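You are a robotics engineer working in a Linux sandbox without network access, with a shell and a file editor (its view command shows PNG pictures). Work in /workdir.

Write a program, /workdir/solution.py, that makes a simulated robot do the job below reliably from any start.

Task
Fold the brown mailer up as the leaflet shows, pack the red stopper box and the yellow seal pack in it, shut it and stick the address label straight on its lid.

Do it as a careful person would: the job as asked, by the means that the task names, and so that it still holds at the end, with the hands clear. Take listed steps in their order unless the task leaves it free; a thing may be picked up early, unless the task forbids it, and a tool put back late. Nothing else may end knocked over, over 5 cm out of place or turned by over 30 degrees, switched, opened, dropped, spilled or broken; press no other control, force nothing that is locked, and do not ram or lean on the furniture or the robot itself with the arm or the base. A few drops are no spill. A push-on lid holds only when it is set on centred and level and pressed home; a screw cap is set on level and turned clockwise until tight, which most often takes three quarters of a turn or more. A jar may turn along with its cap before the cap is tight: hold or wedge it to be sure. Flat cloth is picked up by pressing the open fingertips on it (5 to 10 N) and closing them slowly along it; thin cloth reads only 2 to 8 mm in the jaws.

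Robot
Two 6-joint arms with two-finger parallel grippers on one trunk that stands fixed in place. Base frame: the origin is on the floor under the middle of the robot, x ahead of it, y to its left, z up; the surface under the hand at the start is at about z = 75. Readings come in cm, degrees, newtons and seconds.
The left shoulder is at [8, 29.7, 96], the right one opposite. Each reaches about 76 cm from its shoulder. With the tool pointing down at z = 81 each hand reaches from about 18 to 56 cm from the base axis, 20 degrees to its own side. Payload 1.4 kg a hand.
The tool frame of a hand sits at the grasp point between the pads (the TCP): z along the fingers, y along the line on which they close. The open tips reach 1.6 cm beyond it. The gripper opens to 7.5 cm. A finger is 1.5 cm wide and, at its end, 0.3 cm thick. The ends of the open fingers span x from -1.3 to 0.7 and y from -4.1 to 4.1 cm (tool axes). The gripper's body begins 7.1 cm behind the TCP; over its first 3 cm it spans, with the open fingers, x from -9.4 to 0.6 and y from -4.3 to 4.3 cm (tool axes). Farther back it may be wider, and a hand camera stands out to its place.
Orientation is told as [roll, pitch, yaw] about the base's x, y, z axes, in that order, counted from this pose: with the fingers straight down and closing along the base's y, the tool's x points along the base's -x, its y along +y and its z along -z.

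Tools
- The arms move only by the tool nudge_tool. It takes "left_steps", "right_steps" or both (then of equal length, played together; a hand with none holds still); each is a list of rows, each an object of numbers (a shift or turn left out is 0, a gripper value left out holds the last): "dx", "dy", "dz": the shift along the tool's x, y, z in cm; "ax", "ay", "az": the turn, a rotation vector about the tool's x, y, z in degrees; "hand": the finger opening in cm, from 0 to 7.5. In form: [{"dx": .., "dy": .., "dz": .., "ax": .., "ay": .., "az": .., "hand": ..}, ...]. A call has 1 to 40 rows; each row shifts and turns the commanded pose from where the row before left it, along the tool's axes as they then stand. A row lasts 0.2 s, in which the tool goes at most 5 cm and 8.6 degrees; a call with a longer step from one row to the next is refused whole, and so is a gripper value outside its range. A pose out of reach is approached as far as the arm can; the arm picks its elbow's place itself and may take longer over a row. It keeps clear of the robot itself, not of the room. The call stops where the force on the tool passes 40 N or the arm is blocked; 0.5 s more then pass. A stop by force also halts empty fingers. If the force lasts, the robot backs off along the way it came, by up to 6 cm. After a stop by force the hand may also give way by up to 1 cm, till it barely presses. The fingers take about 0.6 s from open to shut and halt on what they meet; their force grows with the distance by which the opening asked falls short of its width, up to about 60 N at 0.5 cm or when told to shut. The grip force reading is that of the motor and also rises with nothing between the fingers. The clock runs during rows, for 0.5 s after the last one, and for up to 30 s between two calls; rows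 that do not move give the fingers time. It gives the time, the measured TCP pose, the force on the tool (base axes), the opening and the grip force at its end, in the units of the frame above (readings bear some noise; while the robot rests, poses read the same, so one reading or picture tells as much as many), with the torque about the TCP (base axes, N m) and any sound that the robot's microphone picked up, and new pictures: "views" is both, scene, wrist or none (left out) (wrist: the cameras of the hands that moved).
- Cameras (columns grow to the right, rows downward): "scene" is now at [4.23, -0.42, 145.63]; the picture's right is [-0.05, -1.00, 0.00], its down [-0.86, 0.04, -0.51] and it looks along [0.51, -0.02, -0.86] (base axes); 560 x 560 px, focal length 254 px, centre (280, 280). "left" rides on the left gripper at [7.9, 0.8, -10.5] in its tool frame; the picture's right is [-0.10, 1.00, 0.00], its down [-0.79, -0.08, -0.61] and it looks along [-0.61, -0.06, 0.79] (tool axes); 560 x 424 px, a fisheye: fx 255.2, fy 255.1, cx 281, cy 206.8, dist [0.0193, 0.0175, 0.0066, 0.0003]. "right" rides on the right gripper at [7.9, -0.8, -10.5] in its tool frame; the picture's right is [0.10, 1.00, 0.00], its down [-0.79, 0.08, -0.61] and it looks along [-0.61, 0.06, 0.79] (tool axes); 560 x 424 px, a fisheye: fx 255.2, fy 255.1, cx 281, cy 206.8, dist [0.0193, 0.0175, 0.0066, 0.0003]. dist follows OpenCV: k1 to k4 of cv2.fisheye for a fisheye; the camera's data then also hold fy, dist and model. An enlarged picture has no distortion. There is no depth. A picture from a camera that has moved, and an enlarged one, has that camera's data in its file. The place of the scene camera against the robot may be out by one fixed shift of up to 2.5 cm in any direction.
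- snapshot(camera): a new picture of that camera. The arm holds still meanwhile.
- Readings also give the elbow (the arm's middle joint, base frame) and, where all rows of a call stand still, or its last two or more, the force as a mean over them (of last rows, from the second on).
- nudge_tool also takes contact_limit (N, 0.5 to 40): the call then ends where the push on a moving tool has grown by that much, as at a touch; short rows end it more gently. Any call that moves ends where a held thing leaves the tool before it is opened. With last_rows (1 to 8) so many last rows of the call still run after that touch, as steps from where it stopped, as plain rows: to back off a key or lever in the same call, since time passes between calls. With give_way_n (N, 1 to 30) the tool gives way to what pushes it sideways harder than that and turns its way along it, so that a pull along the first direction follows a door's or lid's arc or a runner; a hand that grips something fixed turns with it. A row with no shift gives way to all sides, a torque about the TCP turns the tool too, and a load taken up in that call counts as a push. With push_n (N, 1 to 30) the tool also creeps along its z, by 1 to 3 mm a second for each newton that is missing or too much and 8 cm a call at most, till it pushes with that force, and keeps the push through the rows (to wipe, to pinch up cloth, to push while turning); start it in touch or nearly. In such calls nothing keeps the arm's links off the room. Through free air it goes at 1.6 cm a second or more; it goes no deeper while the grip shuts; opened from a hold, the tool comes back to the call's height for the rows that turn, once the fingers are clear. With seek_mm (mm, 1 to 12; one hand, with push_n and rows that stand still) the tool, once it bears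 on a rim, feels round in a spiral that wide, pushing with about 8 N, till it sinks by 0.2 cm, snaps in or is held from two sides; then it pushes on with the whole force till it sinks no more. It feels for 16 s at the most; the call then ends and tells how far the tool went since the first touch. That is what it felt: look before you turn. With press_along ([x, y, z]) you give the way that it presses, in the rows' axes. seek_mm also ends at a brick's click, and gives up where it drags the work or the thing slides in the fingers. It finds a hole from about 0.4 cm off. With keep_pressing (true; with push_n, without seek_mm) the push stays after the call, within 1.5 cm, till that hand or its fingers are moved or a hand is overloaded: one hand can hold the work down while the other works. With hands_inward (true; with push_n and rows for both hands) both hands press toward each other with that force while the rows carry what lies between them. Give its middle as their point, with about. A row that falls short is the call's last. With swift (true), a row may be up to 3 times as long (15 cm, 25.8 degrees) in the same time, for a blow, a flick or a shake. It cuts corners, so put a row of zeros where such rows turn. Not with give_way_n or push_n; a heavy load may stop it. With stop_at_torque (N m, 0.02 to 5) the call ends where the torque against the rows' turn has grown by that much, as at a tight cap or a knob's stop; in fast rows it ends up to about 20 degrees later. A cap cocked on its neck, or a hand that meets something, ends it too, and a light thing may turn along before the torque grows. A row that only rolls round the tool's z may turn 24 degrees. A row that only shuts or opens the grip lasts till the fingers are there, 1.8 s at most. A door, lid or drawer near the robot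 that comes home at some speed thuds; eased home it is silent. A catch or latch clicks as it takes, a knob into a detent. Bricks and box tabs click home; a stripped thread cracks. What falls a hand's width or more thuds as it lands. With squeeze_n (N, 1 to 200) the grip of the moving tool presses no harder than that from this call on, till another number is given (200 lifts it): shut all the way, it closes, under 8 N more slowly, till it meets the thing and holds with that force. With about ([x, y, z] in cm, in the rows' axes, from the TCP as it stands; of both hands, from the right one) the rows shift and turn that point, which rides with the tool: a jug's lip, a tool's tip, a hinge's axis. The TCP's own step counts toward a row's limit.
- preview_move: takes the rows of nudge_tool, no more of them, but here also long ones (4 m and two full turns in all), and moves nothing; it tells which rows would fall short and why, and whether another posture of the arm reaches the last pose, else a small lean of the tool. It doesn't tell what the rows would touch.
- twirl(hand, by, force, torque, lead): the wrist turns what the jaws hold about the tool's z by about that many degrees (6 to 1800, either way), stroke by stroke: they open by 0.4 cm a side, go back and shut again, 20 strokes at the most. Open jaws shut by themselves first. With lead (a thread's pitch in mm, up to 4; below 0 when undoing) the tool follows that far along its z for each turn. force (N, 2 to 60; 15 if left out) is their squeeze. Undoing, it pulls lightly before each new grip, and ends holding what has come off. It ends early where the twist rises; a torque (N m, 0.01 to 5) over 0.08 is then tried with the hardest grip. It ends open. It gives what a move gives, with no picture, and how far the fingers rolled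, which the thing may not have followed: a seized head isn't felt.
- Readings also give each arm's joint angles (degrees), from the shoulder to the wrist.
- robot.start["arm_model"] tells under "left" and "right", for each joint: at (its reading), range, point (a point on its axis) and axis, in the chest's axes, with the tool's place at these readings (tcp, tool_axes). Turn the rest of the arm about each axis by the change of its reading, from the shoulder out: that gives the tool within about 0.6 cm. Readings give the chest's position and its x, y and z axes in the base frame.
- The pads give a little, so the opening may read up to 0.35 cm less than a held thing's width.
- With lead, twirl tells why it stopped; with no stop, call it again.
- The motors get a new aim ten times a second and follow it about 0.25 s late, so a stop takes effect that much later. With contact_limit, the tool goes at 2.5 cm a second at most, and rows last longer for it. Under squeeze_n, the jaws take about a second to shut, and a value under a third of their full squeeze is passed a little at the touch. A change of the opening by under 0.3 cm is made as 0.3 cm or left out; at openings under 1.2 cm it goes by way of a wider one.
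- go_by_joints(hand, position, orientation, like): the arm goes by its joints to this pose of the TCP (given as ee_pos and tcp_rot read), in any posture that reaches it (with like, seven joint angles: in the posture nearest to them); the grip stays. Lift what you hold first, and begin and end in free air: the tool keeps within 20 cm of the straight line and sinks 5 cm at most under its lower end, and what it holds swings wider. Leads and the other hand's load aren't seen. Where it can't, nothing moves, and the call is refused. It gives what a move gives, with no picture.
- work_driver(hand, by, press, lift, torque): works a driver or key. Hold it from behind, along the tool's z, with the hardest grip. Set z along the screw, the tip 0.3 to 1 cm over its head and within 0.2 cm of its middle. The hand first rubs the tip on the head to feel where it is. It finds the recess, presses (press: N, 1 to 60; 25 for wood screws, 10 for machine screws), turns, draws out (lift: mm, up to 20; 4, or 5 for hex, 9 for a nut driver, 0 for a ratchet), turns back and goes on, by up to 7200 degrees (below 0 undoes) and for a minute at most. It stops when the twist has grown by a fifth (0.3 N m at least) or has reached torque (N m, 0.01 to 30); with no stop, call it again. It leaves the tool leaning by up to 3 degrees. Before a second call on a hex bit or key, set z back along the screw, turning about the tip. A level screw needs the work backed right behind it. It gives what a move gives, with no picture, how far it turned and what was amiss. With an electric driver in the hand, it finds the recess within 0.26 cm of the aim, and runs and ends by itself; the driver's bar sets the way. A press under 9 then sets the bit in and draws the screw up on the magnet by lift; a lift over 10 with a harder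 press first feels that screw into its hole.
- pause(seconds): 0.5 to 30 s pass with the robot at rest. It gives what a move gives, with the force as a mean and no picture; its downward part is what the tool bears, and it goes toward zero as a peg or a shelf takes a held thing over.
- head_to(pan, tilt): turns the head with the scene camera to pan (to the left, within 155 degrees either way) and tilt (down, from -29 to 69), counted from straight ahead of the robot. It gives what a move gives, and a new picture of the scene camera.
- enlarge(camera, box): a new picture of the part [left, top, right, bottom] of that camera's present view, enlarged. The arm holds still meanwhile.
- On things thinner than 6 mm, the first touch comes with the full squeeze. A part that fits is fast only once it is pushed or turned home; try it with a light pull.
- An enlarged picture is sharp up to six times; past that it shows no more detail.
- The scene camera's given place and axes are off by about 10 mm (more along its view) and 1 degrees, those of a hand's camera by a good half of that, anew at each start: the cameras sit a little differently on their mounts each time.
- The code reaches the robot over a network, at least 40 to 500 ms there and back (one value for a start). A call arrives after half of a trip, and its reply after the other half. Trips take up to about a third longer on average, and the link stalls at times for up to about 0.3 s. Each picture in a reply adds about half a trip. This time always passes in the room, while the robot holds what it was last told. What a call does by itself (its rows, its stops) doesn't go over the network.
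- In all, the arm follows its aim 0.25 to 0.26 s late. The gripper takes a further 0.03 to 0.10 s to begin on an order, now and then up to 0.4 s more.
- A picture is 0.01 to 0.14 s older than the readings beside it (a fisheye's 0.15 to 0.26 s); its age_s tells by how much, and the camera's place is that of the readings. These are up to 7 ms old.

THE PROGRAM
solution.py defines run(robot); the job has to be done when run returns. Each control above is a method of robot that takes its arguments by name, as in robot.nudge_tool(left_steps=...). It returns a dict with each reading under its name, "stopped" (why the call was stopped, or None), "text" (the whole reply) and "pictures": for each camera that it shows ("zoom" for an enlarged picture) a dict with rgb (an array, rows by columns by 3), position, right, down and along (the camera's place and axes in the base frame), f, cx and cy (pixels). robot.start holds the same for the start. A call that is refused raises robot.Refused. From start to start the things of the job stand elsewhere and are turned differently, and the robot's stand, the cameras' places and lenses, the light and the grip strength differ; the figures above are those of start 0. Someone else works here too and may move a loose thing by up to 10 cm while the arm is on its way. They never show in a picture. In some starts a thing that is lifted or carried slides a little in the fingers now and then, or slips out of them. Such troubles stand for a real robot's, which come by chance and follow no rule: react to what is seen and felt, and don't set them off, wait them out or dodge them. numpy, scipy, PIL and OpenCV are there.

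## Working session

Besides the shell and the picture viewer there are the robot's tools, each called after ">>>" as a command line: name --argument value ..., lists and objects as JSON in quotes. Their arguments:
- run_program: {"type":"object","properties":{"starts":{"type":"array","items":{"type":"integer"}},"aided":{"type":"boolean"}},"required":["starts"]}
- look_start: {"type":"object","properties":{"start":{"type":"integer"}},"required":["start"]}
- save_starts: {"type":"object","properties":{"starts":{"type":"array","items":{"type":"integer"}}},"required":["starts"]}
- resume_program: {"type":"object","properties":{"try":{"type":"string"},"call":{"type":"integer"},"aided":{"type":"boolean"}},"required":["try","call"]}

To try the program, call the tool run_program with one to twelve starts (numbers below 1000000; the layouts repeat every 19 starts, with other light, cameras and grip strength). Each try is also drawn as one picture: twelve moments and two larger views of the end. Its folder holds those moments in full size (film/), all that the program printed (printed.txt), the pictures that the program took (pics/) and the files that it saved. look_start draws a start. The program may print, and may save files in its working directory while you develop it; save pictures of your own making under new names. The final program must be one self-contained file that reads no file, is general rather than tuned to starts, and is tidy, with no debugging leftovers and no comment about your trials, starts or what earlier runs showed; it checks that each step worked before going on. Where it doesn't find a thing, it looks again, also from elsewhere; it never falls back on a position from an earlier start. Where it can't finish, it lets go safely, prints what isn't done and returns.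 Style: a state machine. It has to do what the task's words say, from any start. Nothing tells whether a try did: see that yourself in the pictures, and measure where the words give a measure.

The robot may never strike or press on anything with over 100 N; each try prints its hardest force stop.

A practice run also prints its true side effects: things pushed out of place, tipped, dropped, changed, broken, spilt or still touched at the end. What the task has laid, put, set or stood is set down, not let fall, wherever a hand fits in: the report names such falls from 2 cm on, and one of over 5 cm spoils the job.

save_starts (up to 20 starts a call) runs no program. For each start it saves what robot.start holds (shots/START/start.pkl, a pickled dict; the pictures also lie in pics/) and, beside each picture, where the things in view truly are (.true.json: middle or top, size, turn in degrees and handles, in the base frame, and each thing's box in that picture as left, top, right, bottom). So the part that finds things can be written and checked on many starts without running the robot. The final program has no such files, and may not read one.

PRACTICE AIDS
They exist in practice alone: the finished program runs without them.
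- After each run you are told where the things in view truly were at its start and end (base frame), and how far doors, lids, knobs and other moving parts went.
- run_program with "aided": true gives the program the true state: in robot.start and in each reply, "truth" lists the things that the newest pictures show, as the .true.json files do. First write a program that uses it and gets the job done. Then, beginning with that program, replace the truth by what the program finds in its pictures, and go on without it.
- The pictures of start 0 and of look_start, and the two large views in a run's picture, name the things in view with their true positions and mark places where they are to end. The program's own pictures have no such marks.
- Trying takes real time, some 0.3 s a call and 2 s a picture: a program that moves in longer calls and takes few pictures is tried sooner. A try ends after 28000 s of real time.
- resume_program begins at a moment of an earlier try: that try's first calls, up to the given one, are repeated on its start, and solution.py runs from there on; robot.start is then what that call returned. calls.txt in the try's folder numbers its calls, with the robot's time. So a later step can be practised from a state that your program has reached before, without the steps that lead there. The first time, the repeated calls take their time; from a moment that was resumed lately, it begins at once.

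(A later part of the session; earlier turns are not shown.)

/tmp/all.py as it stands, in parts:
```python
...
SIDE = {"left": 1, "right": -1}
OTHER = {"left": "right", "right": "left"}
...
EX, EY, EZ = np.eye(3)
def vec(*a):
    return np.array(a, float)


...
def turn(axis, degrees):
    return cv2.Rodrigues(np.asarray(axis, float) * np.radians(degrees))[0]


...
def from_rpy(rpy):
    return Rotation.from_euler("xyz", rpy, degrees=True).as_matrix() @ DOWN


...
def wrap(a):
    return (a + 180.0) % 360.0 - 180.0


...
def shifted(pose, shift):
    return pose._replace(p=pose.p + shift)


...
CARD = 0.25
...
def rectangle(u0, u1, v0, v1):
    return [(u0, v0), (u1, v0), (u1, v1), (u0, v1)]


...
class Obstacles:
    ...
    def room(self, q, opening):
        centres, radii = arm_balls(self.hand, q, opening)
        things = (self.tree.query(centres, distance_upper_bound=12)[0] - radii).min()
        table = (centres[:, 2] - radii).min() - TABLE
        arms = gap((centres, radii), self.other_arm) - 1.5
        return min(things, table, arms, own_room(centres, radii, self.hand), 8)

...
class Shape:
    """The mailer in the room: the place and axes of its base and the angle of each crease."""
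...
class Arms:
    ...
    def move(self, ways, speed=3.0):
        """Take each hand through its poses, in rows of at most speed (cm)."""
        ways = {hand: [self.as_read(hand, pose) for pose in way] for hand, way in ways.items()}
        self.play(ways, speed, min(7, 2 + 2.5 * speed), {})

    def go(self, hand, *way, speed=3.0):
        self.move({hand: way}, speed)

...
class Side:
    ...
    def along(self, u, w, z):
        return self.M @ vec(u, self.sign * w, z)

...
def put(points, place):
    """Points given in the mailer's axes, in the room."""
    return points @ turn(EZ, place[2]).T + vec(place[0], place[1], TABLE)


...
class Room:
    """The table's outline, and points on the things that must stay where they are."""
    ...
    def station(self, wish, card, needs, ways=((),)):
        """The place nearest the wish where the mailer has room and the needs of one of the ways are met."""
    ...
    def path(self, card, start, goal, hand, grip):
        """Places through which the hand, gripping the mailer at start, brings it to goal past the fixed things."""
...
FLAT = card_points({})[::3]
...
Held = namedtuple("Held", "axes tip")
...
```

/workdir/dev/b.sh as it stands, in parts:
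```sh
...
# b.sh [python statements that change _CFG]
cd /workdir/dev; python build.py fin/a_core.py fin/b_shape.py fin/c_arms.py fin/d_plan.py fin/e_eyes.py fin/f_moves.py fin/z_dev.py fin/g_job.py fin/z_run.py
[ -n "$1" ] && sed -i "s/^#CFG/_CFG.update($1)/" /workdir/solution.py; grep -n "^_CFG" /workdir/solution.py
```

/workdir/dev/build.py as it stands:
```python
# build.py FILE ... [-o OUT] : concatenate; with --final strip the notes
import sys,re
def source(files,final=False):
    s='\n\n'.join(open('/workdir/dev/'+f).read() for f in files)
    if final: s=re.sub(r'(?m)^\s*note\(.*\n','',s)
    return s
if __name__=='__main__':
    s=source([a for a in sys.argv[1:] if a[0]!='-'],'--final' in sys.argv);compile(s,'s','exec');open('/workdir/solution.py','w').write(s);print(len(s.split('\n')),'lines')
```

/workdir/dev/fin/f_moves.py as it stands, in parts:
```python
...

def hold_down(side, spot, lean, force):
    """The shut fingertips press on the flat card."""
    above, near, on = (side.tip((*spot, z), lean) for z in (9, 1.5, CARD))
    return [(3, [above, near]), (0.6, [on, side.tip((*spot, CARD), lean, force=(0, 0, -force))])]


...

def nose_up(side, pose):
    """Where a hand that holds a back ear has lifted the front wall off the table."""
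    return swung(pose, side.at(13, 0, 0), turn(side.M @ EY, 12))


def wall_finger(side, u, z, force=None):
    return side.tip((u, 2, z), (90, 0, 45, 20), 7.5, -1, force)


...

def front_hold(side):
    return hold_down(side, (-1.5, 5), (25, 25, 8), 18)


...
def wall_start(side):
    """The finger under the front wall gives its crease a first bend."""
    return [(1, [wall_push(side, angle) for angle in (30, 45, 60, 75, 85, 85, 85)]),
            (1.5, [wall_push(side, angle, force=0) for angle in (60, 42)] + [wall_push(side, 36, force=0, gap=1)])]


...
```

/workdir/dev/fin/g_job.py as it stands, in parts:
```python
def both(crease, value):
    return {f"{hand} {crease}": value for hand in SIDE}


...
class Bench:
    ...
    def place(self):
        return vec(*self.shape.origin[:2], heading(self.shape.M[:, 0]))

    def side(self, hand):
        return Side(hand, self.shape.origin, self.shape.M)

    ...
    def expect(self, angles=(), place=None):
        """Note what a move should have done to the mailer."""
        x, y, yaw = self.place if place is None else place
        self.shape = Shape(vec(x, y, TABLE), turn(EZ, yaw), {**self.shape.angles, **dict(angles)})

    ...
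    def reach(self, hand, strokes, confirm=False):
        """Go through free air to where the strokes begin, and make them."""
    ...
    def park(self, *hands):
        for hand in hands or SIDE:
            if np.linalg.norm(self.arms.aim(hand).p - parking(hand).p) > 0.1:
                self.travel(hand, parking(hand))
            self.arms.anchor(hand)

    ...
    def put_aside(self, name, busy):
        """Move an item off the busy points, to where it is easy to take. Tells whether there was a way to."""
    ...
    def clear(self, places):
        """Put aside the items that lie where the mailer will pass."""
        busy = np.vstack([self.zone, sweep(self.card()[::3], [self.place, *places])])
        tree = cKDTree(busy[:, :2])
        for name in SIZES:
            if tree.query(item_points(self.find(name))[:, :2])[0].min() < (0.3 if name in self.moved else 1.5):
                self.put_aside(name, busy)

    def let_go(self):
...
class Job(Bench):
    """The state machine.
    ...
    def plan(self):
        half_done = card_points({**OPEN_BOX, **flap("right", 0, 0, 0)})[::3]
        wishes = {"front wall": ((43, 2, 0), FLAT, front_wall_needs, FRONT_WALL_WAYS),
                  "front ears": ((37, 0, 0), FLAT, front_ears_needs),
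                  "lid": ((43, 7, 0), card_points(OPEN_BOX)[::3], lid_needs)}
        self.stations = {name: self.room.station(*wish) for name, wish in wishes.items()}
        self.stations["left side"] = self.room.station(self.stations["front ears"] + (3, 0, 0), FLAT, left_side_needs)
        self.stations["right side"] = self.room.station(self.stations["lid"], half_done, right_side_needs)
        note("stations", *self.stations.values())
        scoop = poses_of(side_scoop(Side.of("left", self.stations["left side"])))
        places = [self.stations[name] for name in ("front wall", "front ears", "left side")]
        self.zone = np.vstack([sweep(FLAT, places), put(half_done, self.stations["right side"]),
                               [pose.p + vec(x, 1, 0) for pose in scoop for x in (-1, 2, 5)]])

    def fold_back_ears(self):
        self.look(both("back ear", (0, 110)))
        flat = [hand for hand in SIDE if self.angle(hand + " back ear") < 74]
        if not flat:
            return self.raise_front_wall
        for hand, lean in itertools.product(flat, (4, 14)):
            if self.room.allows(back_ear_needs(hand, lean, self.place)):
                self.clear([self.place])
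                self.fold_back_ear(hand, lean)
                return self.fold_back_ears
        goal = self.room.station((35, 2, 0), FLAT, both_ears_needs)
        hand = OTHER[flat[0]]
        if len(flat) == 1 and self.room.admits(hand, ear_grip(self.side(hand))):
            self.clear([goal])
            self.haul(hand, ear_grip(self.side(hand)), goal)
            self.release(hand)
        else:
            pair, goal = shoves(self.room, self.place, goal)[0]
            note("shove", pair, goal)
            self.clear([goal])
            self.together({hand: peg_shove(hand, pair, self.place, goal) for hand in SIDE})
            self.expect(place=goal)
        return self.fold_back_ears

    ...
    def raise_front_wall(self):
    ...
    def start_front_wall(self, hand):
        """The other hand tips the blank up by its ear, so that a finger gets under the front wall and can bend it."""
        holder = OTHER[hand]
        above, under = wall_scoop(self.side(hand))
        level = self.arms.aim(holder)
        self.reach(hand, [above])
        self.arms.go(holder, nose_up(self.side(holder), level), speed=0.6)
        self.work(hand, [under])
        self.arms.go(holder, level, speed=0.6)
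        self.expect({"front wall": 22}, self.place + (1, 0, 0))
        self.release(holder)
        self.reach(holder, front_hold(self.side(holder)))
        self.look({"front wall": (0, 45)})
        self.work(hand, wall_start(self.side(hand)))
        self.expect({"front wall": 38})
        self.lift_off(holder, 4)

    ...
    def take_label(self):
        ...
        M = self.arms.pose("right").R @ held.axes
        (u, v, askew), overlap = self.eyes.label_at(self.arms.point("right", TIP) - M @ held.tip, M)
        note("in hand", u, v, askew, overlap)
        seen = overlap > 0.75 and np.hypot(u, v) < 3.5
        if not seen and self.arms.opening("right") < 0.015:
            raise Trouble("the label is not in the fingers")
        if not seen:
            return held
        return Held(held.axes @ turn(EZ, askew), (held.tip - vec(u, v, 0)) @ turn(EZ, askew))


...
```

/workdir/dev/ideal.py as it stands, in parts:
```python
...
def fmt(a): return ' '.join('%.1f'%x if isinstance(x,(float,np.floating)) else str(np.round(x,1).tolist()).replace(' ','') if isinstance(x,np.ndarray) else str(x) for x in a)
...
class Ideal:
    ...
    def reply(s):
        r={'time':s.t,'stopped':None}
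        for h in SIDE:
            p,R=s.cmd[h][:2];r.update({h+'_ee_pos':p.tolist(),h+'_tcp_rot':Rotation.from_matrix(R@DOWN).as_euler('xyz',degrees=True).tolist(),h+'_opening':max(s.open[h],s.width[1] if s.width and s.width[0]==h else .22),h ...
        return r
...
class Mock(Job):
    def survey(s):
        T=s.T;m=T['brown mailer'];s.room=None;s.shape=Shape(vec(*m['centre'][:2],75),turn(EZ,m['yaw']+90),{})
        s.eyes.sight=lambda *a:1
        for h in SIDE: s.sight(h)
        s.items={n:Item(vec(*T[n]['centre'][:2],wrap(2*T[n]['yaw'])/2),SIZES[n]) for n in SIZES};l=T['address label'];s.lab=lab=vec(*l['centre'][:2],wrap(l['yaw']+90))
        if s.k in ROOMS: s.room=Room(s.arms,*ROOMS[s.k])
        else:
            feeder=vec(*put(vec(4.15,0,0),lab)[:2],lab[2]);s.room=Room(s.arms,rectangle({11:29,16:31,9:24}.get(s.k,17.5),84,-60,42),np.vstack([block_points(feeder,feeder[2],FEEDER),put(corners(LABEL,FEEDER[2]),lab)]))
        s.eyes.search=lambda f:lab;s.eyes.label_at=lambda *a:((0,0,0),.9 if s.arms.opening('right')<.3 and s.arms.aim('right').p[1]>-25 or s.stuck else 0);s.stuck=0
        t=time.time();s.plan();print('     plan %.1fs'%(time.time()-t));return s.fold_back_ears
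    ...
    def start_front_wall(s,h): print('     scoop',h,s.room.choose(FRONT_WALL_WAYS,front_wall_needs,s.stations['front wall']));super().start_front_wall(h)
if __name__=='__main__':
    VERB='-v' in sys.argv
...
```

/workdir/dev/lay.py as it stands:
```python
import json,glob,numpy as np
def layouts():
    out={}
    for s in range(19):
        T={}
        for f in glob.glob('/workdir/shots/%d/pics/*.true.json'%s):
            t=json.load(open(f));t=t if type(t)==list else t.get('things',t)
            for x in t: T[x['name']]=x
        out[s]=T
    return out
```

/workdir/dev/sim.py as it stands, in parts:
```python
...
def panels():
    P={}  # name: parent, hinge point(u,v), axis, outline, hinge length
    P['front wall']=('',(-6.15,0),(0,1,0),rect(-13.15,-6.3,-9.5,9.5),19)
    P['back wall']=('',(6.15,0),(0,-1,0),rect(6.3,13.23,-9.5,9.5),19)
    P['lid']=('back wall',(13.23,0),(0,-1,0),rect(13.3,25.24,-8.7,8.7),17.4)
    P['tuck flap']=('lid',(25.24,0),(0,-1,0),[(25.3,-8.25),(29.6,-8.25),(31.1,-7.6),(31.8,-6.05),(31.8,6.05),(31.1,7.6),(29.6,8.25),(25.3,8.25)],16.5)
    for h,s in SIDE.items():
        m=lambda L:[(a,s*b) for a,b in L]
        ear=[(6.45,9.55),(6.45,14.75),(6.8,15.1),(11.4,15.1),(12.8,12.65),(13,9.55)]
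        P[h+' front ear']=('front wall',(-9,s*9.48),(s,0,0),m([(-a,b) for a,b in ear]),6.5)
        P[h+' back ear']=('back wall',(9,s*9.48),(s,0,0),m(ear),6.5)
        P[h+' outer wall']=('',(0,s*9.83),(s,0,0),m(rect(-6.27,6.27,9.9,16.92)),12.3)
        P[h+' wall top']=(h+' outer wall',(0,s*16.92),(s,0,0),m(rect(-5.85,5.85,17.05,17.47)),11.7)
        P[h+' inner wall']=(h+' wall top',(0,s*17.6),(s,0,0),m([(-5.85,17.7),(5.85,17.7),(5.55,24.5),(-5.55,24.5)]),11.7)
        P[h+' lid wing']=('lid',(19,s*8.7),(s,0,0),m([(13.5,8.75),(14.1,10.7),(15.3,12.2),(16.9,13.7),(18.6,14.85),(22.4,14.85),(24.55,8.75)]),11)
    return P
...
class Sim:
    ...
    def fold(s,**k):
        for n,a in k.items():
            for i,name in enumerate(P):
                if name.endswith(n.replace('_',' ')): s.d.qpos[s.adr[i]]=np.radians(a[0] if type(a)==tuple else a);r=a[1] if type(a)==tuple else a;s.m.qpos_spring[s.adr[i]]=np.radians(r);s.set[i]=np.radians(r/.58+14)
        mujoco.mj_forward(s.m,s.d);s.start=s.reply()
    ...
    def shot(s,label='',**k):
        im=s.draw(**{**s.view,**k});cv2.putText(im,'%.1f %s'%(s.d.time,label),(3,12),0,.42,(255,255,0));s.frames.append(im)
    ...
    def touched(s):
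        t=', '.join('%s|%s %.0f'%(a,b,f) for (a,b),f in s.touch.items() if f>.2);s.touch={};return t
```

```bash
cd /workdir/dev; python - <<'E'
def sub(f,a,b,n=1):
    s=open(f).read(); assert s.count(a)==1,(f,a,s.count(a)); open(f,'w').write(s.replace(a,b))
f='fin/g_job.py'
sub(f,'''                self.put_aside(name, busy)
''','''                self.put_aside(name, np.vstack([busy, put(FLAT, self.stations["back ears"])]))
''')
sub(f,'''        wishes = {"front wall"''','''        wishes = {"back ears": ((35, 2, 0), FLAT, both_ears_needs),
                  "front wall"''')
sub(f,'''        goal = self.room.station((35, 2, 0), FLAT, both_ears_needs)
        hand = OTHER[flat[0]]
''','''        hand, goal = OTHER[flat[0]], self.stations["back ears"]
''')
sub(f,'''(held.tip - vec(u, v, 0)) @ turn(EZ, askew))''','''(held.tip - vec(0.6 * u, v, 0)) @ turn(EZ, askew))''')
sub(f,'''        return Held(held.axes @''','''        # The label droops, so its picture overstates how deep it sits.
        return Held(held.axes @''')
E
(timeout 550 python rep.py 0 -u fold_front_ears -1 > /tmp/r0.txt 2>&1 & (timeout 250 python ideal.py 10 12 >/tmp/i1.txt 2>&1; timeout 400 python rep.py 13 -u fold_front_ears -1 > /tmp/r1.txt 2>&1) ; wait); cat /tmp/i1.txt | cut -c1-200; for f in /tmp/r0.txt /tmp/r1.txt; do awk '/raise_front_wall 1/{p=1} p' $f | cut -c1-250; done
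```

```text
== layout 10
     stations [35.0,2.0,0.0] [43.0,2.0,0.0] [37.0,0.0,0.0] [44.0,6.0,0.0] [40.0,0.0,0.0] [44.0,6.0,0.0]
     plan 1.6s
     aside yellow seal pack ('left', Grasp(lean=30, back=0, askew=0, roll=0, end=0)) [43.4,25.2,5.0] [58.0,26.0,-4.4]
     aside red stopper box ('left', Grasp(lean=30, back=0, askew=0, roll=0, end=0)) [47.5,13.5,-29.0] None
     aside red stopper box ('left', Grasp(lean=30, back=0, askew=0, roll=0, end=0)) [47.5,13.5,-29.0] None
     aside red stopper box ('left', Grasp(lean=30, back=0, askew=0, roll=0, end=0)) [47.5,13.5,-29.0] None
     aside red stopper box ('left', Grasp(lean=30, back=0, askew=0, roll=0, end=0)) [47.5,13.5,-29.0] None
     scoop right ('right', 25)
     aside red stopper box ('left', Grasp(lean=30, back=0, askew=0, roll=0, end=0)) [47.5,13.5,-29.0] None
     aside red stopper box ('left', Grasp(lean=38, back=1, askew=0, roll=0, end=0)) [47.5,13.5,-29.0] None
     aside red stopper box ('left', Grasp(lean=38, back=1, askew=0, roll=0, end=0)) [47.5,13.5,-29.0] None
     label grasp 35 20 (6, 0.3)
Done. The label lies 0 degrees off straight.
     t 834 calls 248 cpu 14 redl fold_back_ears/fold_back_ear -0.3; redl raise_front_wall/haul_by_ear/haul -0.3; redl raise_front_wall/start_front_wall -0.5; redl raise_front_wall/start_front_wall/lif
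== layout 12
     stations [35.0,2.0,0.0] [43.0,2.0,0.0] [37.0,0.0,0.0] [44.0,6.0,0.0] [40.0,0.0,0.0] [42.0,6.0,0.0]
     plan 1.6s
     shove (('wing', -1), ('wing', 1)) [43.5,7.0,-122.1]
     aside yellow seal pack ('left', Grasp(lean=30, back=0, askew=17, roll=0, end=0)) [62.0,17.2,-81.0] [62.5,24.5,-5.6]
     aside red stopper box ('left', Grasp(lean=30, back=0, askew=0, roll=0, end=0)) [39.8,24.2,-13.0] [50.5,30.5,0.6]
     shove (('front', 1), ('wing', -1)) [35.0,2.0,0.0]
     scoop right ('right', 25)
     label grasp 35 20 (6, 0.3)
Done. The label lies 0 degrees off straight.
     t 964 calls 288 cpu 16 fixedr stick_label/take_label/grip 0.2; fixedr stick_label/take_label 0.4
   == raise_front_wall 1 t 91.8 #5
     look [40.1,8.4,-18.0] tilt 0 fwall -0
     look [40.1,8.4,-18.0] tilt 0 
     look [42.9,5.1,0.0] tilt 0 
     scoop right ('right', 25)
     look [45.7,5.1,2.0] tilt 0 fwall 6
     look [46.3,5.3,4.0] tilt 0 fwall 36
     look [46.3,5.3,4.0] tilt 0 Lfear -34 Rfear -34
       touched: left fingera|left_back_ear 14, left fingerb|left_back_ear 19, front_wall|right fingerb 1, front_wall|right fingera 20, blank|left fingera 24, left body|right fingera 10, left body|right fingerb 5
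   == raise_front_wall 2 t 160.3 #6
     look [46.3,5.3,4.0] tilt 0 fwall 87
       touched: 
touched 
   == raise_front_wall 1 t 97.9 #6
     look [29.9,4.0,-10.0] tilt 0 fwall -0
     look [29.9,4.0,-10.0] tilt 0 
     look [38.9,6.0,-5.0] tilt 0 
     scoop left ('left', 25)
     look [42.4,5.6,-7.0] tilt 0 fwall 0
     look [42.4,5.6,-7.0] tilt 0 fwall 0
Trouble in raise_front_wall: the front wall did not come up
   TROUBLE the front wall did not come up
touched right fingera|right_back_ear 18, right fingerb|right_back_ear 28, !GUARD left|b-deck 26, front_wall|left fingera 2, blank|right fingera 20
```

```bash
cd /workdir/dev; sed -n 80,140p sim.py | cut -c1-260; cat > /tmp/fw.py <<'E'
import sys;sys.path.insert(0,'/workdir/dev');ARGS=sys.argv[1:];sys.argv=['x']
import sim,ideal
from ideal import *
def trial(hand,lean,place,seed,err,mu=.5,mut=.5,verbose=False):
    S=sim.Sim(c=place[:2],yaw=place[2],mu=mu,mut=mut,err=err,seed=seed);S.fold(back_ear=88);r0=S.reply;S.t=0
    def reply():
        r=r0()
        for h in SIDE: r[h+'_joint angles']=[0]*7
        return r
    S.reply=reply;S.start=reply();S.worst=lambda *a:0;out=[]
    class Rep(Mock):
        def look(s,ranges=()):
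            t={x['name'].replace('brown mailer','').strip():x for x in S.reply()['truth']};ranges=dict(ranges)
            s.expect({n:t[n]['now'] for n in ranges},vec(*t['']['centre'][:2],wrap(t['']['yaw']+90)));S.shot()
            out.append('%s t%s w%.0f'%(fmt([s.place]),t['']['tilt'],t['front wall']['now']))
        def clear(s,*a): pass
        def start_front_wall(s,h):
            w=s.work
            def work(hh,st):
                if verbose: t={x['name'].replace('brown mailer','').strip():x for x in S.reply()['truth']};print('   before',t['']['tilt'],t['']['centre'],t['front wall']['now'],t['back wall']['now'])
                w(hh,st)
            s.work=work;Job.start_front_wall(s,h);s.work=w
    J=Rep(S);J.shape=Shape(vec(*place[:2],75),turn(EZ,place[2]),both('back ear',88));J.room=Room(J.arms,rectangle(15,90,-60,60),np.array([[100,100,100.]]))
    J.room.choose=lambda *a:(hand,lean);J.stations['front wall']=vec(*place);J.park()
    try: J.raise_front_wall();J.park();J.look()
    except Trouble as t: out.append(str(t))
    print(hand,lean,place,seed,err,' | '.join(out[3:]),'\n     ',S.touched(),flush=True);return S
if __name__=='__main__':
    for a in ARGS: trial(*eval(a))
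E
python /tmp/fw.py "'right',25,(43,2,0),0,0,.5,.5,True" & python /tmp/fw.py "'left',25,(39,6,-5),0,0,.5,.5,True"; wait
```

```text
                if name.endswith(n.replace('_',' ')): s.d.qpos[s.adr[i]]=np.radians(a[0] if type(a)==tuple else a);r=a[1] if type(a)==tuple else a;s.m.qpos_spring[s.adr[i]]=np.radians(r);s.set[i]=np.radians(r/.58+14)
        mujoco.mj_forward(s.m,s.d);s.start=s.reply()
    def run(s,t,to=None):
        m,d=s.m,s.d;n=max(1,int(round(t/.02)));c0=d.ctrl.copy();y=np.radians(s.back)
        for i in range(n):
            if to is not None:
                d.ctrl[:]=c0+(to-c0)*(i+1)/n
            for _ in range(4):
                mujoco.mj_step(m,d,5)
                q=d.qpos[s.adr];r0=m.qpos_spring[s.adr];s.set=np.maximum(s.set,q);sb=y+.42*np.maximum(0,s.set-y)
                m.qpos_spring[s.adr]=np.clip(r0,q-sb,q+sb);m.jnt_stiffness[s.jid]=s.k0*y/sb
            for k,(h,sg) in enumerate(SIDE.items()):
                if not d.eq_active[k] and np.linalg.norm(d.site(h+'tab').xpos-d.site(h+'slot').xpos)<s.snap/100: d.eq_active[k]=1;s.touch['CLICK',h]=1
            if i%5==0:
                f=np.zeros(6)
                for k in range(d.ncon):
                    c=d.contact[k];a,b=[m.geom(g).name or m.body(m.geom_bodyid[g]).name for g in c.geom]
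                    if any(m.geom_contype[g]>1 for g in c.geom):
                        mujoco.mj_contactForce(m,d,k,f);key=tuple(sorted(x[:-1] if 'finger' in x else x for x in (a,b)));s.touch[key]=max(s.touch.get(key,0),f[0])
    def reply(s):
        d=s.d;r={'time':round(d.time,1),'stopped':None,'text':'','pictures':{}}
        for h in SIDE:
            q=np.degrees(d.qpos[s.j[h]]);pts,dirs,p,R=chain(h,q)
            J=np.c_[np.cross(dirs,(p-pts)/100),dirs];w=np.linalg.lstsq(J,STIFFNESS*(np.radians(q)-d.ctrl[s.a[h]:s.a[h]+6]),rcond=None)[0]
            r.update({h+'_ee_pos':list(np.round(p,2)),h+'_tcp_rot':list(to_rpy(R)),h+'_ft_force':np.round(w[:3],1).tolist(),h+'_moment':np.round(w[3:],2).tolist(),h+'_opening':round(200*d.joint(h+'f2').qpos[0],2),h+'_grasp_force':0})
        b=d.body('blank');R=b.xmat.reshape(3,3)
        r['truth']=[dict(name='brown mailer',centre=np.round(b.xpos*100,1).tolist(),yaw=round(np.degrees(np.arctan2(R[1,0],R[0,0]))-90),tilt=round(np.degrees(np.arccos(min(1,R[2,2])))))]+[dict(name='brown mailer '+n,now=np.degrees(d.qpos[a])) for n,a in zip(P,
        return r
    def nudge_tool(s,left_steps=None,right_steps=None,squeeze_n=None,**k):
        rows={h:r for h,r in (('left',left_steps),('right',right_steps)) if r};short={}
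        if squeeze_n:
            for h in rows: s.m.actuator_forcerange[s.a[h]+6]=np.array([-2,2])*min(60,squeeze_n)
        for i in range(len(next(iter(rows.values())))):
            to=s.d.ctrl.copy();t=.2
            for h,rr in rows.items():
                w=rr[i];p,R=s.cmd[h];dp=vec(*[w.get(k,0) for k in ('dx','dy','dz')]);dr=vec(*[w.get(k,0) for k in ('ax','ay','az')])
                if np.linalg.norm(dp)>5 or np.linalg.norm(dr)>8.6: raise s.Refused('long row')
                p=p+R@dp;R=R@from_rotvec(dr);q,room=joints_for(h,p,R)
                if room<-2: short[h+' hand out of reach']=(np.round(p,1).tolist(),np.round(q).tolist());continue
                s.cmd[h]=(p,R);to[s.a[h]:s.a[h]+6]=np.radians(q)
                if 'hand' in w:
                    o=w['hand']
                    if o!=s.open[h] and not dp.any() and not dr.any(): t=.8
                    s.open[h]=o;s.d.ctrl[s.a[h]+6]=to[s.a[h]+6]=o/200 if o>0 else -.002
            if i%2==0 or i==len(rr)-1:
                for h in rows:
                    d,k=body_room(h,*s.cmd[h])
                    if d<0: key=('!GUARD '+h,'-'.join(k));s.touch[key]=max(s.touch.get(key,0),-d*10+.3)
                d,k=arm_room(s.cmd['left'],s.cmd['right'],s.open['left'],s.open['right'])
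                if d<2: key=('!ARMS','-'.join(k));s.touch[key]=max(s.touch.get(key,0),(2-d)*10+.3)
            s.run(t,to)
            if s.film and i%s.film==0: s.shot()
            if short: break
        s.run(.5);r=s.reply();r.update(short);return r
    def pause(s,seconds): s.run(seconds);return s.reply()
    def head_to(s,**k):
        r=s.reply();r['pictures']['scene']=dict(position=vec(4,0,146),right=-EY,down=vec(-.86,0,-.51),along=vec(.51,0,-.86),f=250,cx=280,cy=280);return r
    def enlarge(s,**k): s.shot();return s.reply()
    def draw(s,az=200,el=35,size=50,at=None,n=330):
        m,d=s.m,s.d;c=(d.body('blank').xpos*100+EZ*6) if at is None else np.array(at,float)
        a,e=np.radians([az,el]);w=-vec(np.cos(a)*np.cos(e),np.sin(a)*np.cos(e),np.sin(e));r=unit(np.cross(w,EZ));dn=np.cross(w,r)
   before 0 [39.1, 5.9, 75.1] 0.006140387490529446 0.24348009525898054
   before 9 [40.0, 6.3, 77.9] -0.12566491372537206 -1.2167991481699838
   before 5 [42.0, 5.5, 76.0] 1.789500469846196 2.2938202393949103
   before 0 [42.4, 5.6, 75.1] 0.011204491850226202 -0.002341339031614043
left 25 (39, 6, -5) 0 0 [42.4,5.6,-7.0] t0 w0 | [42.4,5.6,-7.0] t0 w-0 | the front wall did not come up 
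      right fingera|right_back_ear 18, right fingerb|right_back_ear 23, !GUARD left|b-deck 24, front_wall|left fingerb 1, front_wall|left fingera 3, blank|right fingera 20
   before 0 [43.0, 2.0, 75.1] 0.030606092202871023 0.043347002985047386
   before 9 [43.9, 1.8, 77.9] -0.12452043105347096 -1.208033245473849
   before 6 [45.2, 2.2, 76.3] 2.6219020689079375 3.1556911057455146
   before 0 [45.8, 2.2, 75.1] 6.289189592589958 0.0013439206917606977
right 25 (43, 2, 0) 0 0 [45.8,2.2,2.0] t0 w6 | [46.4,2.3,4.0] t0 w36 | [46.4,2.3,4.0] t0 w88 | [46.4,2.3,4.0] t0 w88 
      left fingera|left_back_ear 15, left fingerb|left_back_ear 20, front_wall|right fingerb 2, front_wall|right fingera 20, blank|left fingera 23, left body|right fingera 10, left body|right fingerb 7
```

```bash
cd /workdir/dev; python - <<'E'
def sub(f,a,b,n=1):
    s=open(f).read(); assert s.count(a)==1,(f,a,s.count(a)); open(f,'w').write(s.replace(a,b))
sub('fin/g_job.py','''        self.arms.go(holder, level, speed=0.6)
        self.expect({"front wall": 22}, self.place + (1, 0, 0))''','''        self.arms.go(holder, shifted(nose_up(self.side(holder), level, 4), self.side(holder).along(-1, 0, 0)), speed=0.6)
        self.expect({"front wall": 22})''')
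sub('fin/f_moves.py','''def nose_up(side, pose):''','''def nose_up(side, pose, angle=12):''')
sub('fin/f_moves.py','''turn(side.M @ EY, 12))''','''turn(side.M @ EY, angle))''')
E
python /tmp/fw.py "'right',25,(43,2,0),0,0,.5,.5,True" "'right',25,(43,2,0),1,1" "'right',25,(43,2,0),2,1,.4,.8" & python /tmp/fw.py "'left',25,(39,6,-5),0,0,.5,.5,True" "'left',25,(39,6,-5),3,1" "'left',25,(42,3,0),4,1,.4,.8"; wait
```

```text
   before 0 [39.1, 5.9, 75.1] 0.006140387490529446 0.24348009525898054
   before 9 [40.0, 6.3, 77.9] -0.12566491372537206 -1.2167991481699838
   before 6 [41.1, 5.7, 76.3] 2.869712222306672 3.1909396703213764
   before 0 [41.5, 5.7, 75.1] 7.288161919594062 0.0006092801230771215
left 25 (39, 6, -5) 0 0 [41.5,5.7,-7.0] t0 w7 | [42.0,5.5,-9.0] t0 w35 | [42.0,5.5,-9.0] t0 w87 | [42.0,5.5,-9.0] t0 w87 
      right fingera|right_back_ear 18, right fingerb|right_back_ear 22, !GUARD left|b-deck 24, front_wall|left fingerb 2, front_wall|left fingera 20, blank|right fingera 23, left fingera|right body 7, left fingerb|right body 2
   before 0 [43.0, 2.0, 75.1] 0.030606092202871023 0.043347002985047386
   before 9 [43.9, 1.8, 77.9] -0.12452043105347096 -1.208033245473849
   before 7 [44.7, 2.1, 76.4] 3.2519741099457398 3.612736598975389
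   before 0 [45.2, 2.1, 75.1] 7.947189049676867 0.0012868406261141417
right 25 (43, 2, 0) 0 0 [45.2,2.1,2.0] t0 w8 | [45.5,2.2,4.0] t0 w36 | [45.5,2.2,4.0] t0 w89 | [45.5,2.2,4.0] t0 w89 
      left fingera|left_back_ear 15, left fingerb|left_back_ear 20, front_wall|right fingerb 2, front_wall|right fingera 20, blank|left fingera 21, left body|right fingerb 4
left 25 (39, 6, -5) 3 1 [39.0,6.0,-5.0] t0 w0 | [42.6,5.6,-7.0] t0 w0 | [42.6,5.6,-7.0] t0 w0 | the front wall did not come up 
      right fingera|right_back_ear 33, right fingerb|right_back_ear 25, !GUARD left|b-deck 25, front_wall|left fingerb 2, front_wall|left fingera 1, blank|right fingera 20
right 25 (43, 2, 0) 1 1 [45.5,2.4,1.0] t0 w7 | [46.0,2.6,3.0] t0 w36 | [46.0,2.6,3.0] t0 w87 | [46.0,2.6,3.0] t0 w87 
      left fingera|left_back_ear 22, left fingerb|left_back_ear 23, front_wall|right fingerb 2, front_wall|right fingera 20, blank|left fingera 22, left body|right fingera 7, left body|right fingerb 3
left 25 (42, 3, 0) 4 1 [42.0,2.9,0.0] t0 w0 | [43.7,3.6,-3.0] t0 w12 | [43.7,3.6,-3.0] t0 w37 | [43.7,3.6,-3.0] t0 w92 | [43.7,3.6,-3.0] t0 w92 
      right fingera|right_back_ear 27, right fingerb|right_back_ear 33, front_wall|left fingerb 2, blank|right fingera 21, front_wall|left fingera 21, left fingera|table 4
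right 25 (43, 2, 0) 2 1 [44.7,2.0,2.0] t0 w10 | [44.7,2.0,2.0] t0 w36 | [44.7,2.0,2.0] t0 w89 | [44.7,2.0,2.0] t0 w89 
      left fingera|left_back_ear 21, left fingerb|left_back_ear 16, front_wall|right fingerb 2, blank|left fingera 20, front_wall|right fingera 20, right fingera|table 2
```

```bash
cd /workdir/dev; python - <<'E'
def sub(f,a,b,n=1):
    s=open(f).read(); assert s.count(a)==1,(f,a,s.count(a)); open(f,'w').write(s.replace(a,b))
sub('fin/g_job.py','''        self.reach(holder, front_hold(self.side(holder)))
''','''        approach, (speed, press) = front_hold(self.side(holder))
        self.reach(holder, [approach])
        self.arms.move({holder: press, hand: wall_prop(self.side(hand))}, speed)
''')
sub('fin/f_moves.py','''def front_hold(side):
    return hold_down(side, (-1.5, 5), (25, 25, 8), 18)
''','''def wall_prop(side):
    """The finger under the front wall's edge stands its ground while the base is pressed down."""
    return [wall_finger(side, -9.1, 1.7, force) for force in ((0.7, 0, 1), (2.6, 0, 4.3))]


def front_hold(side):
    return hold_down(side, (-1.5, 5), (25, 25, 8), 18, 2.5)
''')
sub('fin/f_moves.py','''def hold_down(side, spot, lean, force):''','''def hold_down(side, spot, lean, force, height=1.5):''')
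sub('fin/f_moves.py','''for z in (9, 1.5, CARD))''','''for z in (9, height, CARD))''')
sub('fin/f_moves.py','''for angle in (30, 45, 60, 75, 85, 85, 85)]),''','''for angle in (35, 48, 60, 75, 85, 85, 85)]),''')
E
python /tmp/fw.py "'right',25,(43,2,0),0,0,.5,.5,True" "'right',25,(43,2,0),1,1" "'right',25,(43,2,0),2,1,.4,.8"  "'right',25,(43,2,0),5,1,.4,.35" & python /tmp/fw.py "'left',25,(39,6,-5),0,0,.5,.5,True" "'left',25,(39,6,-5),3,1" "'left',25,(42,3,0),4,1,.4,.8" "'left',25,(42,3,0),6,1,.4,.35"; wait
```

```text
   before 0 [43.0, 2.0, 75.1] 0.030606092202871023 0.043347002985047386
   before 9 [43.9, 1.8, 77.9] -0.12452043105347096 -1.208033245473849
   before 7 [44.6, 2.2, 77.0] 1.742963034140022 2.4477080324740053
   before 0 [45.4, 2.0, 75.1] 20.376487401643946 0.0026111749553446215
right 25 (43, 2, 0) 0 0 [45.4,2.0,2.0] t0 w20 | [45.6,2.0,3.0] t0 w36 | [45.6,2.0,3.0] t0 w89 | [45.6,2.0,3.0] t0 w89 
      left fingera|left_back_ear 15, left fingerb|left_back_ear 20, front_wall|right fingerb 2, front_wall|right fingera 20, blank|left fingera 21
   before 0 [39.1, 5.9, 75.1] 0.006140387490529446 0.24348009525898054
   before 9 [40.0, 6.3, 77.9] -0.12566491372537206 -1.2167991481699838
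   before 6 [41.1, 5.6, 76.9] 1.3105554889826683 1.9752644726150625
   before 0 [41.8, 5.7, 75.1] 18.666735920972453 0.002301751663308855
left 25 (39, 6, -5) 0 0 [41.8,5.7,-7.0] t0 w19 | [42.0,5.6,-8.0] t0 w36 | [42.0,5.6,-8.0] t0 w87 | [42.0,5.6,-8.0] t0 w87 
      right fingera|right_back_ear 18, right fingerb|right_back_ear 22, !GUARD left|b-deck 24, front_wall|left fingerb 2, front_wall|left fingera 20, blank|right fingera 21
right 25 (43, 2, 0) 1 1 [45.9,2.3,1.0] t0 w18 | [46.1,2.4,2.0] t0 w38 | [46.1,2.4,2.0] t0 w89 | [46.1,2.4,2.0] t0 w89 
      left fingera|left_back_ear 22, left fingerb|left_back_ear 23, front_wall|right fingerb 2, front_wall|right fingera 20, blank|left fingera 20
left 25 (39, 6, -5) 3 1 [39.0,6.0,-5.0] t0 w0 | [42.6,5.6,-7.0] t0 w0 | [42.6,5.6,-7.0] t0 w0 | the front wall did not come up 
      right fingera|right_back_ear 33, right fingerb|right_back_ear 25, !GUARD left|b-deck 25, front_wall|left fingerb 2, front_wall|left fingera 1, blank|right fingera 20
left 25 (42, 3, 0) 4 1 [42.0,2.9,0.0] t0 w0 | [43.9,3.7,-3.0] t0 w24 | [43.9,3.7,-3.0] t0 w37 | [43.9,3.7,-3.0] t0 w92 | [43.9,3.7,-3.0] t0 w92 
      right fingera|right_back_ear 27, right fingerb|right_back_ear 33, front_wall|left fingerb 1, blank|right fingera 21, front_wall|left fingera 21
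right 25 (43, 2, 0) 2 1 [44.9,2.0,2.0] t0 w25 | [44.9,2.0,2.0] t0 w36 | [44.9,2.0,2.0] t0 w89 | [44.9,2.0,2.0] t0 w89 
      left fingera|left_back_ear 21, left fingerb|left_back_ear 16, front_wall|right fingerb 2, blank|left fingera 20, front_wall|right fingera 20
right 25 (43, 2, 0) 5 1 [47.4,2.3,3.0] t0 w0 | [47.4,2.3,3.0] t0 w0 | the front wall did not come up 
      left fingera|left_back_ear 24, left fingerb|left_back_ear 44, front_wall|right fingerb 2, front_wall|right fingera 1, blank|left fingera 20
left 25 (42, 3, 0) 6 1 [46.2,3.0,-3.0] t0 w0 | [46.2,3.0,-3.0] t0 w0 | the front wall did not come up 
      right fingera|right_back_ear 21, right fingerb|right_back_ear 45, front_wall|left fingerb 2, front_wall|left fingera 2, blank|right fingera 20
```

```bash
cd /workdir/dev; cat >> /tmp/fw.py <<'E'
E
python - <<'E'
s=open('/tmp/fw.py').read()
s=s.replace("    S.reply=reply;","""    n0=S.nudge_tool
    def nt(**k):
        r=n0(**k)
        if verbose==2:
            t={x['name'].replace('brown mailer','').strip():x for x in r['truth']};print('  ',list(k)[0][0],t['']['centre'],t['']['tilt'],'fw %.0f bw %.0f lid %.0f'%(t['front wall']['now'],t['back wall']['now'],t['lid']['now']),[fmt([vec(*r[h+'_ee_pos'])+from_rpy(r[h+'_tcp_rot'])@vec(0,SIDE[h]*-3.75*(h==hand),1.6),vec(*r[h+'_ft_force'])]) for h in SIDE])
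        return r
    S.nudge_tool=nt
    S.reply=reply;""").replace("if verbose: t=","if verbose==1: t=")
open('/tmp/fw.py','w').write(s)
E
python /tmp/fw.py "'right',25,(43,2,0),5,1,.4,.35,2" > /tmp/o1 & python /tmp/fw.py "'left',25,(39,6,-5),3,1,.5,.5,2" > /tmp/o2; wait; sed -n 4,15p /tmp/o1; echo; sed -n 4,15p /tmp/o2; awk '$1>=76 && $1<=86' ../runs/040_start19/log.txt | cut -c1-120; awk '$1>=110 && $1<=120' ../runs/040_start24/log.txt | cut -c1-120
```

```text
   l [43.0, 2.0, 75.1] 0 fw -0 bw -0 lid 0 ['[53.8,11.5,77.5] [1.4,-0.6,-0.3]', '[22.0,-36.2,98.4] [0.1,-0.0,0.0]']
   l [43.2, 1.9, 75.1] 0 fw -0 bw 0 lid -0 ['[53.9,11.5,77.5] [0.4,-0.2,-0.4]', '[22.0,-36.2,98.4] [0.1,-0.0,0.0]']
   r [43.2, 1.9, 75.1] 0 fw 0 bw 0 lid -0 ['[53.9,11.5,77.5] [-0.0,-0.0,-0.3]', '[28.3,-0.3,82.1] [0.4,-0.1,1.8]']
   l [44.2, 1.7, 77.9] 9 fw -0 bw -1 lid 7 ['[55.2,11.3,78.5] [-7.4,2.3,-0.2]', '[28.2,-0.3,82.1] [-0.1,-0.5,0.7]']
   r [44.2, 1.7, 77.9] 9 fw -0 bw -1 lid 7 ['[55.2,11.3,78.4] [-0.9,0.2,0.4]', '[34.1,-0.2,76.9] [-1.8,-1.3,1.3]']
   l [43.6, 2.0, 77.1] 8 fw 2 bw 6 lid 0 ['[54.0,11.7,78.0] [5.6,-1.1,0.1]', '[33.5,-0.6,76.2] [-1.4,-0.7,0.7]']
   l [43.7, 2.0, 77.2] 8 fw 2 bw 6 lid -0 ['[54.1,11.8,78.1] [0.3,0.1,0.1]', '[33.6,-0.6,76.2] [-1.1,-0.7,0.3]']
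   l [47.4, 2.3, 75.1] 0 fw -0 bw -0 lid 0 ['[54.1,11.7,78.0] [-0.0,0.0,0.0]', '[34.0,-0.3,76.6] [-0.1,-0.0,-0.2]']
   l [47.4, 2.3, 75.1] 0 fw -0 bw -0 lid 0 ['[54.1,11.7,86.0] [-1.5,0.6,-0.7]', '[34.1,-0.3,76.7] [0.0,0.1,-0.1]']
   l [47.4, 2.3, 75.1] 0 fw -0 bw -0 lid 0 ['[41.6,6.9,77.6] [0.7,-0.1,0.5]', '[34.1,-0.3,76.7] [0.0,0.0,-0.0]']
   l [47.4, 2.3, 75.1] 0 fw 0 bw -0 lid 0 ['[41.6,6.9,75.3] [-0.7,0.3,18.5]', '[36.5,1.1,79.4] [0.1,0.3,-1.3]']
   r [47.4, 2.3, 75.1] 0 fw 0 bw -0 lid 0 ['[41.6,6.9,75.3] [0.1,0.0,18.5]', '[43.5,0.4,83.5] [-1.4,-0.9,0.7]']

   r [39.0, 6.0, 75.1] 0 fw -0 bw -0 lid 0 ['[22.0,36.2,98.4] [0.0,0.0,0.0]', '[49.0,-4.5,77.5] [1.2,0.8,-0.3]']
   r [38.5, 5.6, 75.1] 0 fw 0 bw 0 lid -0 ['[22.0,36.2,98.4] [0.0,0.0,0.0]', '[49.0,-4.5,77.5] [0.2,0.2,-0.3]']
   r [39.0, 6.0, 75.2] 0 fw 0 bw 0 lid -1 ['[22.0,36.2,98.4] [0.0,0.0,0.0]', '[49.0,-4.6,77.6] [-2.1,-1.5,-0.3]']
   l [39.0, 6.0, 75.1] 0 fw 0 bw 0 lid -0 ['[24.2,9.3,82.0] [1.8,-0.7,0.3]', '[49.0,-4.6,77.5] [-0.1,-0.0,-0.2]']
   r [39.9, 6.4, 77.9] 9 fw -0 bw -1 lid 7 ['[24.2,9.3,82.0] [0.3,-0.3,-0.2]', '[50.2,-4.2,78.5] [-5.4,-2.6,0.0]']
   l [40.1, 6.3, 77.8] 9 fw 0 bw -0 lid 7 ['[30.0,8.7,76.8] [-2.4,0.7,2.1]', '[50.3,-4.4,78.4] [-0.5,-0.1,0.5]']
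   r [39.6, 6.0, 77.1] 8 fw 2 bw 6 lid 0 ['[29.4,9.2,76.2] [-1.7,0.6,1.7]', '[49.3,-4.8,78.0] [5.0,1.6,0.0]']
   r [40.1, 6.0, 76.9] 6 fw 2 bw 5 lid -1 ['[29.5,9.2,76.2] [-1.4,0.7,0.8]', '[49.7,-5.0,78.1] [0.3,-0.3,-0.1]']
   r [42.6, 5.6, 75.1] 0 fw -0 bw -0 lid 0 ['[30.0,8.8,76.6] [-0.1,0.1,-0.3]', '[49.4,-4.8,78.0] [-0.0,-0.1,0.0]']
   r [42.6, 5.6, 75.1] 0 fw -0 bw -0 lid 0 ['[30.1,8.8,76.7] [0.0,-0.0,-0.2]', '[49.4,-4.8,86.0] [-1.3,-0.9,-0.7]']
   r [42.6, 5.6, 75.1] 0 fw -0 bw -0 lid 0 ['[30.1,8.8,76.7] [0.0,-0.0,-0.1]', '[37.1,1.1,77.6] [0.6,0.3,0.5]']
   r [42.6, 5.6, 75.1] 0 fw 0 bw -0 lid 0 ['[32.5,7.2,79.3] [0.3,-0.3,-2.0]', '[37.2,1.2,75.5] [-0.6,-0.9,19.4]']
76   T M [42.1,5.4,75.2] -3.0 0; Rbear 92
76   look 0.89 [42.0,5.4,-1.8]
77    . r t187 tip [29.5,3.8,84.8] F [0.2,3.4,0.2] o 7.50
78    . l t189 tip [54.1,14.3,78.6] F [-6.4,2.3,0.5] o 0.21
79    . r t192 tip [35.1,3.6,79.4] F [-0.9,-1.2,-0.7] o 7.50
80    . l t193 tip [53.5,14.2,77.9] F [4.0,-0.6,1.5] o 0.21
81    . l t194 tip [53.5,14.3,77.9] F [-0.5,-0.3,0.6] o 0.21
82    . l t195 tip [53.5,14.3,77.9] F [-0.4,0.0,-0.1] o 3.00
83    . l t197 tip [53.3,14.3,85.5] F [0.6,0.1,-0.3] o 3.00
84    . l t200 tip [46.3,7.9,76.9] F [-3.0,1.8,1.1] o 0.00
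85    . l t204 tip [46.1,8.1,75.3] F [-0.1,0.3,19.1] o 0.00
86   T M [42.9,5.2,75.6] -2.0 4; fwall 15; bwall 4; Lbear 91; Louter 1
86   look 0.72 [42.9,5.3,-0.9] front wall 21
110   T M [42.4,1.7,75.2] -1.0 0; Lbear 89; bwall -1
110   look 0.86 [42.4,1.3,-1.4]
111    . r t232 tip [30.0,-0.4,84.8] F [-0.3,-0.5,0.3] o 7.49
112    . l t233 tip [55.1,11.2,78.7] F [-6.8,1.6,1.5] o 0.19
113    . r t236 tip [35.8,-0.6,79.2] F [-1.3,-1.7,-1.2] o 7.49
114    . l t238 tip [54.5,11.1,78.1] F [4.0,-2.2,0.6] o 0.19
115    . l t239 tip [54.5,11.1,78.3] F [-2.8,1.4,-0.6] o 0.19
116    . l t240 tip [54.7,11.0,78.3] F [0.0,0.6,-0.6] o 3.00
117    . l t241 tip [54.5,11.0,85.6] F [-0.3,0.8,-1.1] o 3.00
118    . l t243 tip [46.5,3.9,77.0] F [1.2,-0.6,1.7] o 0.00
119    . l t248 tip [46.2,4.0,75.3] F [-1.5,0.7,19.5] o 0.00
120   T M [43.5,1.6,75.3] 0.0 1; fwall 23; bwall 1; Lbear 91; Louter 1
120   look 0.77 [43.7,1.2,-0.6] front wall 22
```

```bash
cd /workdir/dev; python - <<'E'
def sub(f,a,b,n=1):
    s=open(f).read(); assert s.count(a)==1,(f,a,s.count(a)); open(f,'w').write(s.replace(a,b))
sub('fin/g_job.py','''        self.arms.go(holder, shifted(nose_up(self.side(holder), level, 4), self.side(holder).along(-1, 0, 0)), speed=0.6)
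        self.expect({"front wall": 22})''','''        self.arms.go(holder, shifted(level, self.side(holder).along(-0.5, 0, 0)), speed=0.6)
        self.expect({"front wall": 22}, self.place + (0.7, 0, 0))''')
sub('fin/f_moves.py','''def nose_up(side, pose, angle=12):''','''def nose_up(side, pose):''')
sub('fin/f_moves.py','''turn(side.M @ EY, angle))''','''turn(side.M @ EY, 12))''')
E
python /tmp/fw.py "'right',25,(43,2,0),1,1,.5,.6" "'right',25,(43,2,0),5,1,.5,.6" & python /tmp/fw.py "'left',25,(39,6,-5),3,1,.5,.6" "'left',25,(42,3,0),6,1,.5,.6"; wait; cat rm.py | head -30; python - <<'E'
import pickle,numpy as np
R=pickle.load(open('/workdir/dev/rooms.pkl','rb'))
for k in sorted(R): print(k,R[k][0].min(0),R[k][0].max(0),len(R[k][1]))
E
```

```text
right 25 (43, 2, 0) 1 1 [45.6,2.4,1.0] t0 w24 | [45.7,2.4,1.0] t0 w37 | [45.7,2.4,1.0] t0 w89 | [45.7,2.4,1.0] t0 w89 
      left fingera|left_back_ear 11, left fingerb|left_back_ear 10, front_wall|right fingerb 2, front_wall|right fingera 20, blank|left fingera 20
left 25 (39, 6, -5) 3 1 [39.0,6.0,-5.0] t0 w0 | [42.8,5.7,-8.0] t0 w14 | [43.1,5.5,-9.0] t0 w36 | [43.1,5.5,-9.0] t0 w85 | [43.1,5.5,-9.0] t0 w85 
      right fingera|right_back_ear 19, right fingerb|right_back_ear 24, !GUARD left|b-deck 25, front_wall|left fingerb 3, front_wall|left fingera 19, blank|right fingera 21, right cam|right_front_ear 2
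left 25 (42, 3, 0) 6 1 [45.9,3.2,-2.0] t0 w0 | [45.9,3.2,-2.0] t0 w0 | the front wall did not come up 
      right fingera|right_back_ear 21, right fingerb|right_back_ear 27, front_wall|left fingerb 3, front_wall|left fingera 3, blank|right fingera 20
right 25 (43, 2, 0) 5 1 [45.9,2.2,3.0] t0 w22 | [45.9,2.2,3.0] t0 w34 | [45.9,2.2,3.0] t0 w89 | [45.9,2.2,3.0] t0 w89 
      left fingera|left_back_ear 15, left fingerb|left_back_ear 38, front_wall|right fingerb 1, front_wall|right fingera 20, blank|left fingera 20
# room maps from real logs: python rm.py RUNGLOB...
exec(open('/workdir/dev/wd.py').read())
import os
I=[];QUIET=1;ROOMS=pickle.load(open('/workdir/dev/rooms.pkl','rb'))
def wides2(globs):
    out=[]
    for g in globs:
      for d in sorted(glob.glob('/workdir/runs/'+g)):
        if not os.path.exists(d+'/log.pkl'): continue
        L=pickle.load(open(d+'/log.pkl','rb'));hs=[r for n,k,r in L if n=='head_to']
        r=hs[min(2,len(hs)-1)]
        out.append((int(d.split('start')[1])%19,r['pictures']['scene'],{t['name']:t for t in r['truth']},r))
    return out
for k,pic,T,r in wides2([a for a in sys.argv[1:] if a[0]!='-']):
    t0=time.time();E=Eyes(Arms(Fake(r,pic)));E.wide();B=E.find_blank();m=T['brown mailer']
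    if B is None: print(k,'NO BLANK');continue
    e0=np.r_[B.origin[:2]-m['centre'][:2],wrap(heading(B.M[:,0])-m['yaw']-90)]
    E.correct(turn(EZ,-e0[2]),B.origin,vec(*m['centre'][:2],75));B=Shape(vec(*m['centre'][:2],75),turn(EZ,m['yaw']+90),{})
    items={n:E.find_item(n,B) for n in SIZES};lab=E.find_label();out=[]
    for n,it in items.items(): out.append(None if it is None else (np.round(np.r_[it.place[:2]-T[n]['centre'][:2],wrap(2*(it.place[2]-T[n]['yaw']))/2],1).tolist(),it.size[2]))
    l=T['address label'];out.append(None if lab is None else np.round(np.r_[lab[:2]-l['centre'][:2],wrap(lab[2]-l['yaw']-90)],1).tolist())
    room=E.map_room(B,[i for i in items.values() if i],lab);ROOMS[k]=(room.outline,room.fixed)
    print(k,np.round(e0,1),*out,np.round(room.outline[[0,2]].ravel()),'%.1fs'%(time.time()-t0))
    V=E.overview;X,Y=np.meshgrid(np.arange(100,10,-.33),np.arange(62,-75,-.33),indexing='ij');im=V.sample(pic['rgb'],np.stack([X,Y,X*0+75],-1));px=lambda p:(int((62-p[1])/.33),int((100-p[0])/.33))
    cv2.rectangle(im,px(room.outline[0]),px(room.outline[2]),(0,255,0))
    for p in room.fixed: cv2.circle(im,px(p),1,(0,0,255) if p[2]<80 else (255,0,255),-1)
    cv2.putText(im,str(k),(3,20),0,.7,(255,255,0),2);I.append(im)
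sheet(I,4,400)
if '-s' in sys.argv: pickle.dump(ROOMS,open('/workdir/dev/rooms.pkl','wb'))
0 [ 20.5 -70.5] [88.5 49.5] 2468
1 [ 25.5 -71. ] [88.5 54. ] 2921
2 [ 16.5 -71. ] [84.5 43.5] 2546
3 [ 20.5 -71. ] [88.  43.5] 2984
4 [ 25. -71.] [88.5 53. ] 2909
5 [ 16.5   -70.887] [83.5 38.5] 2189
6 [ 16.5 -71. ] [83.5 49. ] 3248
7 [ 16.5 -71. ] [84. 39.] 2468
8 [ 26.  -70.5] [88.5 44. ] 2591
9 [ 25.5   -70.929] [88.5 38.5] 2165
10 [ 20.5 -71. ] [88.5 33.5] 2162
11 [ 25. -71.] [88.5 48.5] 2897
12 [ 20. -71.] [88.5 34.5] 2087
13 [ 16.5 -71. ] [84.5 49. ] 3209
14 [ 20.5 -71. ] [88.5 43. ] 2786
15 [ 16.5 -71. ] [84.5 54. ] 2645
16 [ 30.5 -70.5] [88.5 43.5] 2114
17 [ 30. -71.] [88.5 38.5] 2213
18 [ 16.5 -71. ] [84.907 39.   ] 2381
```

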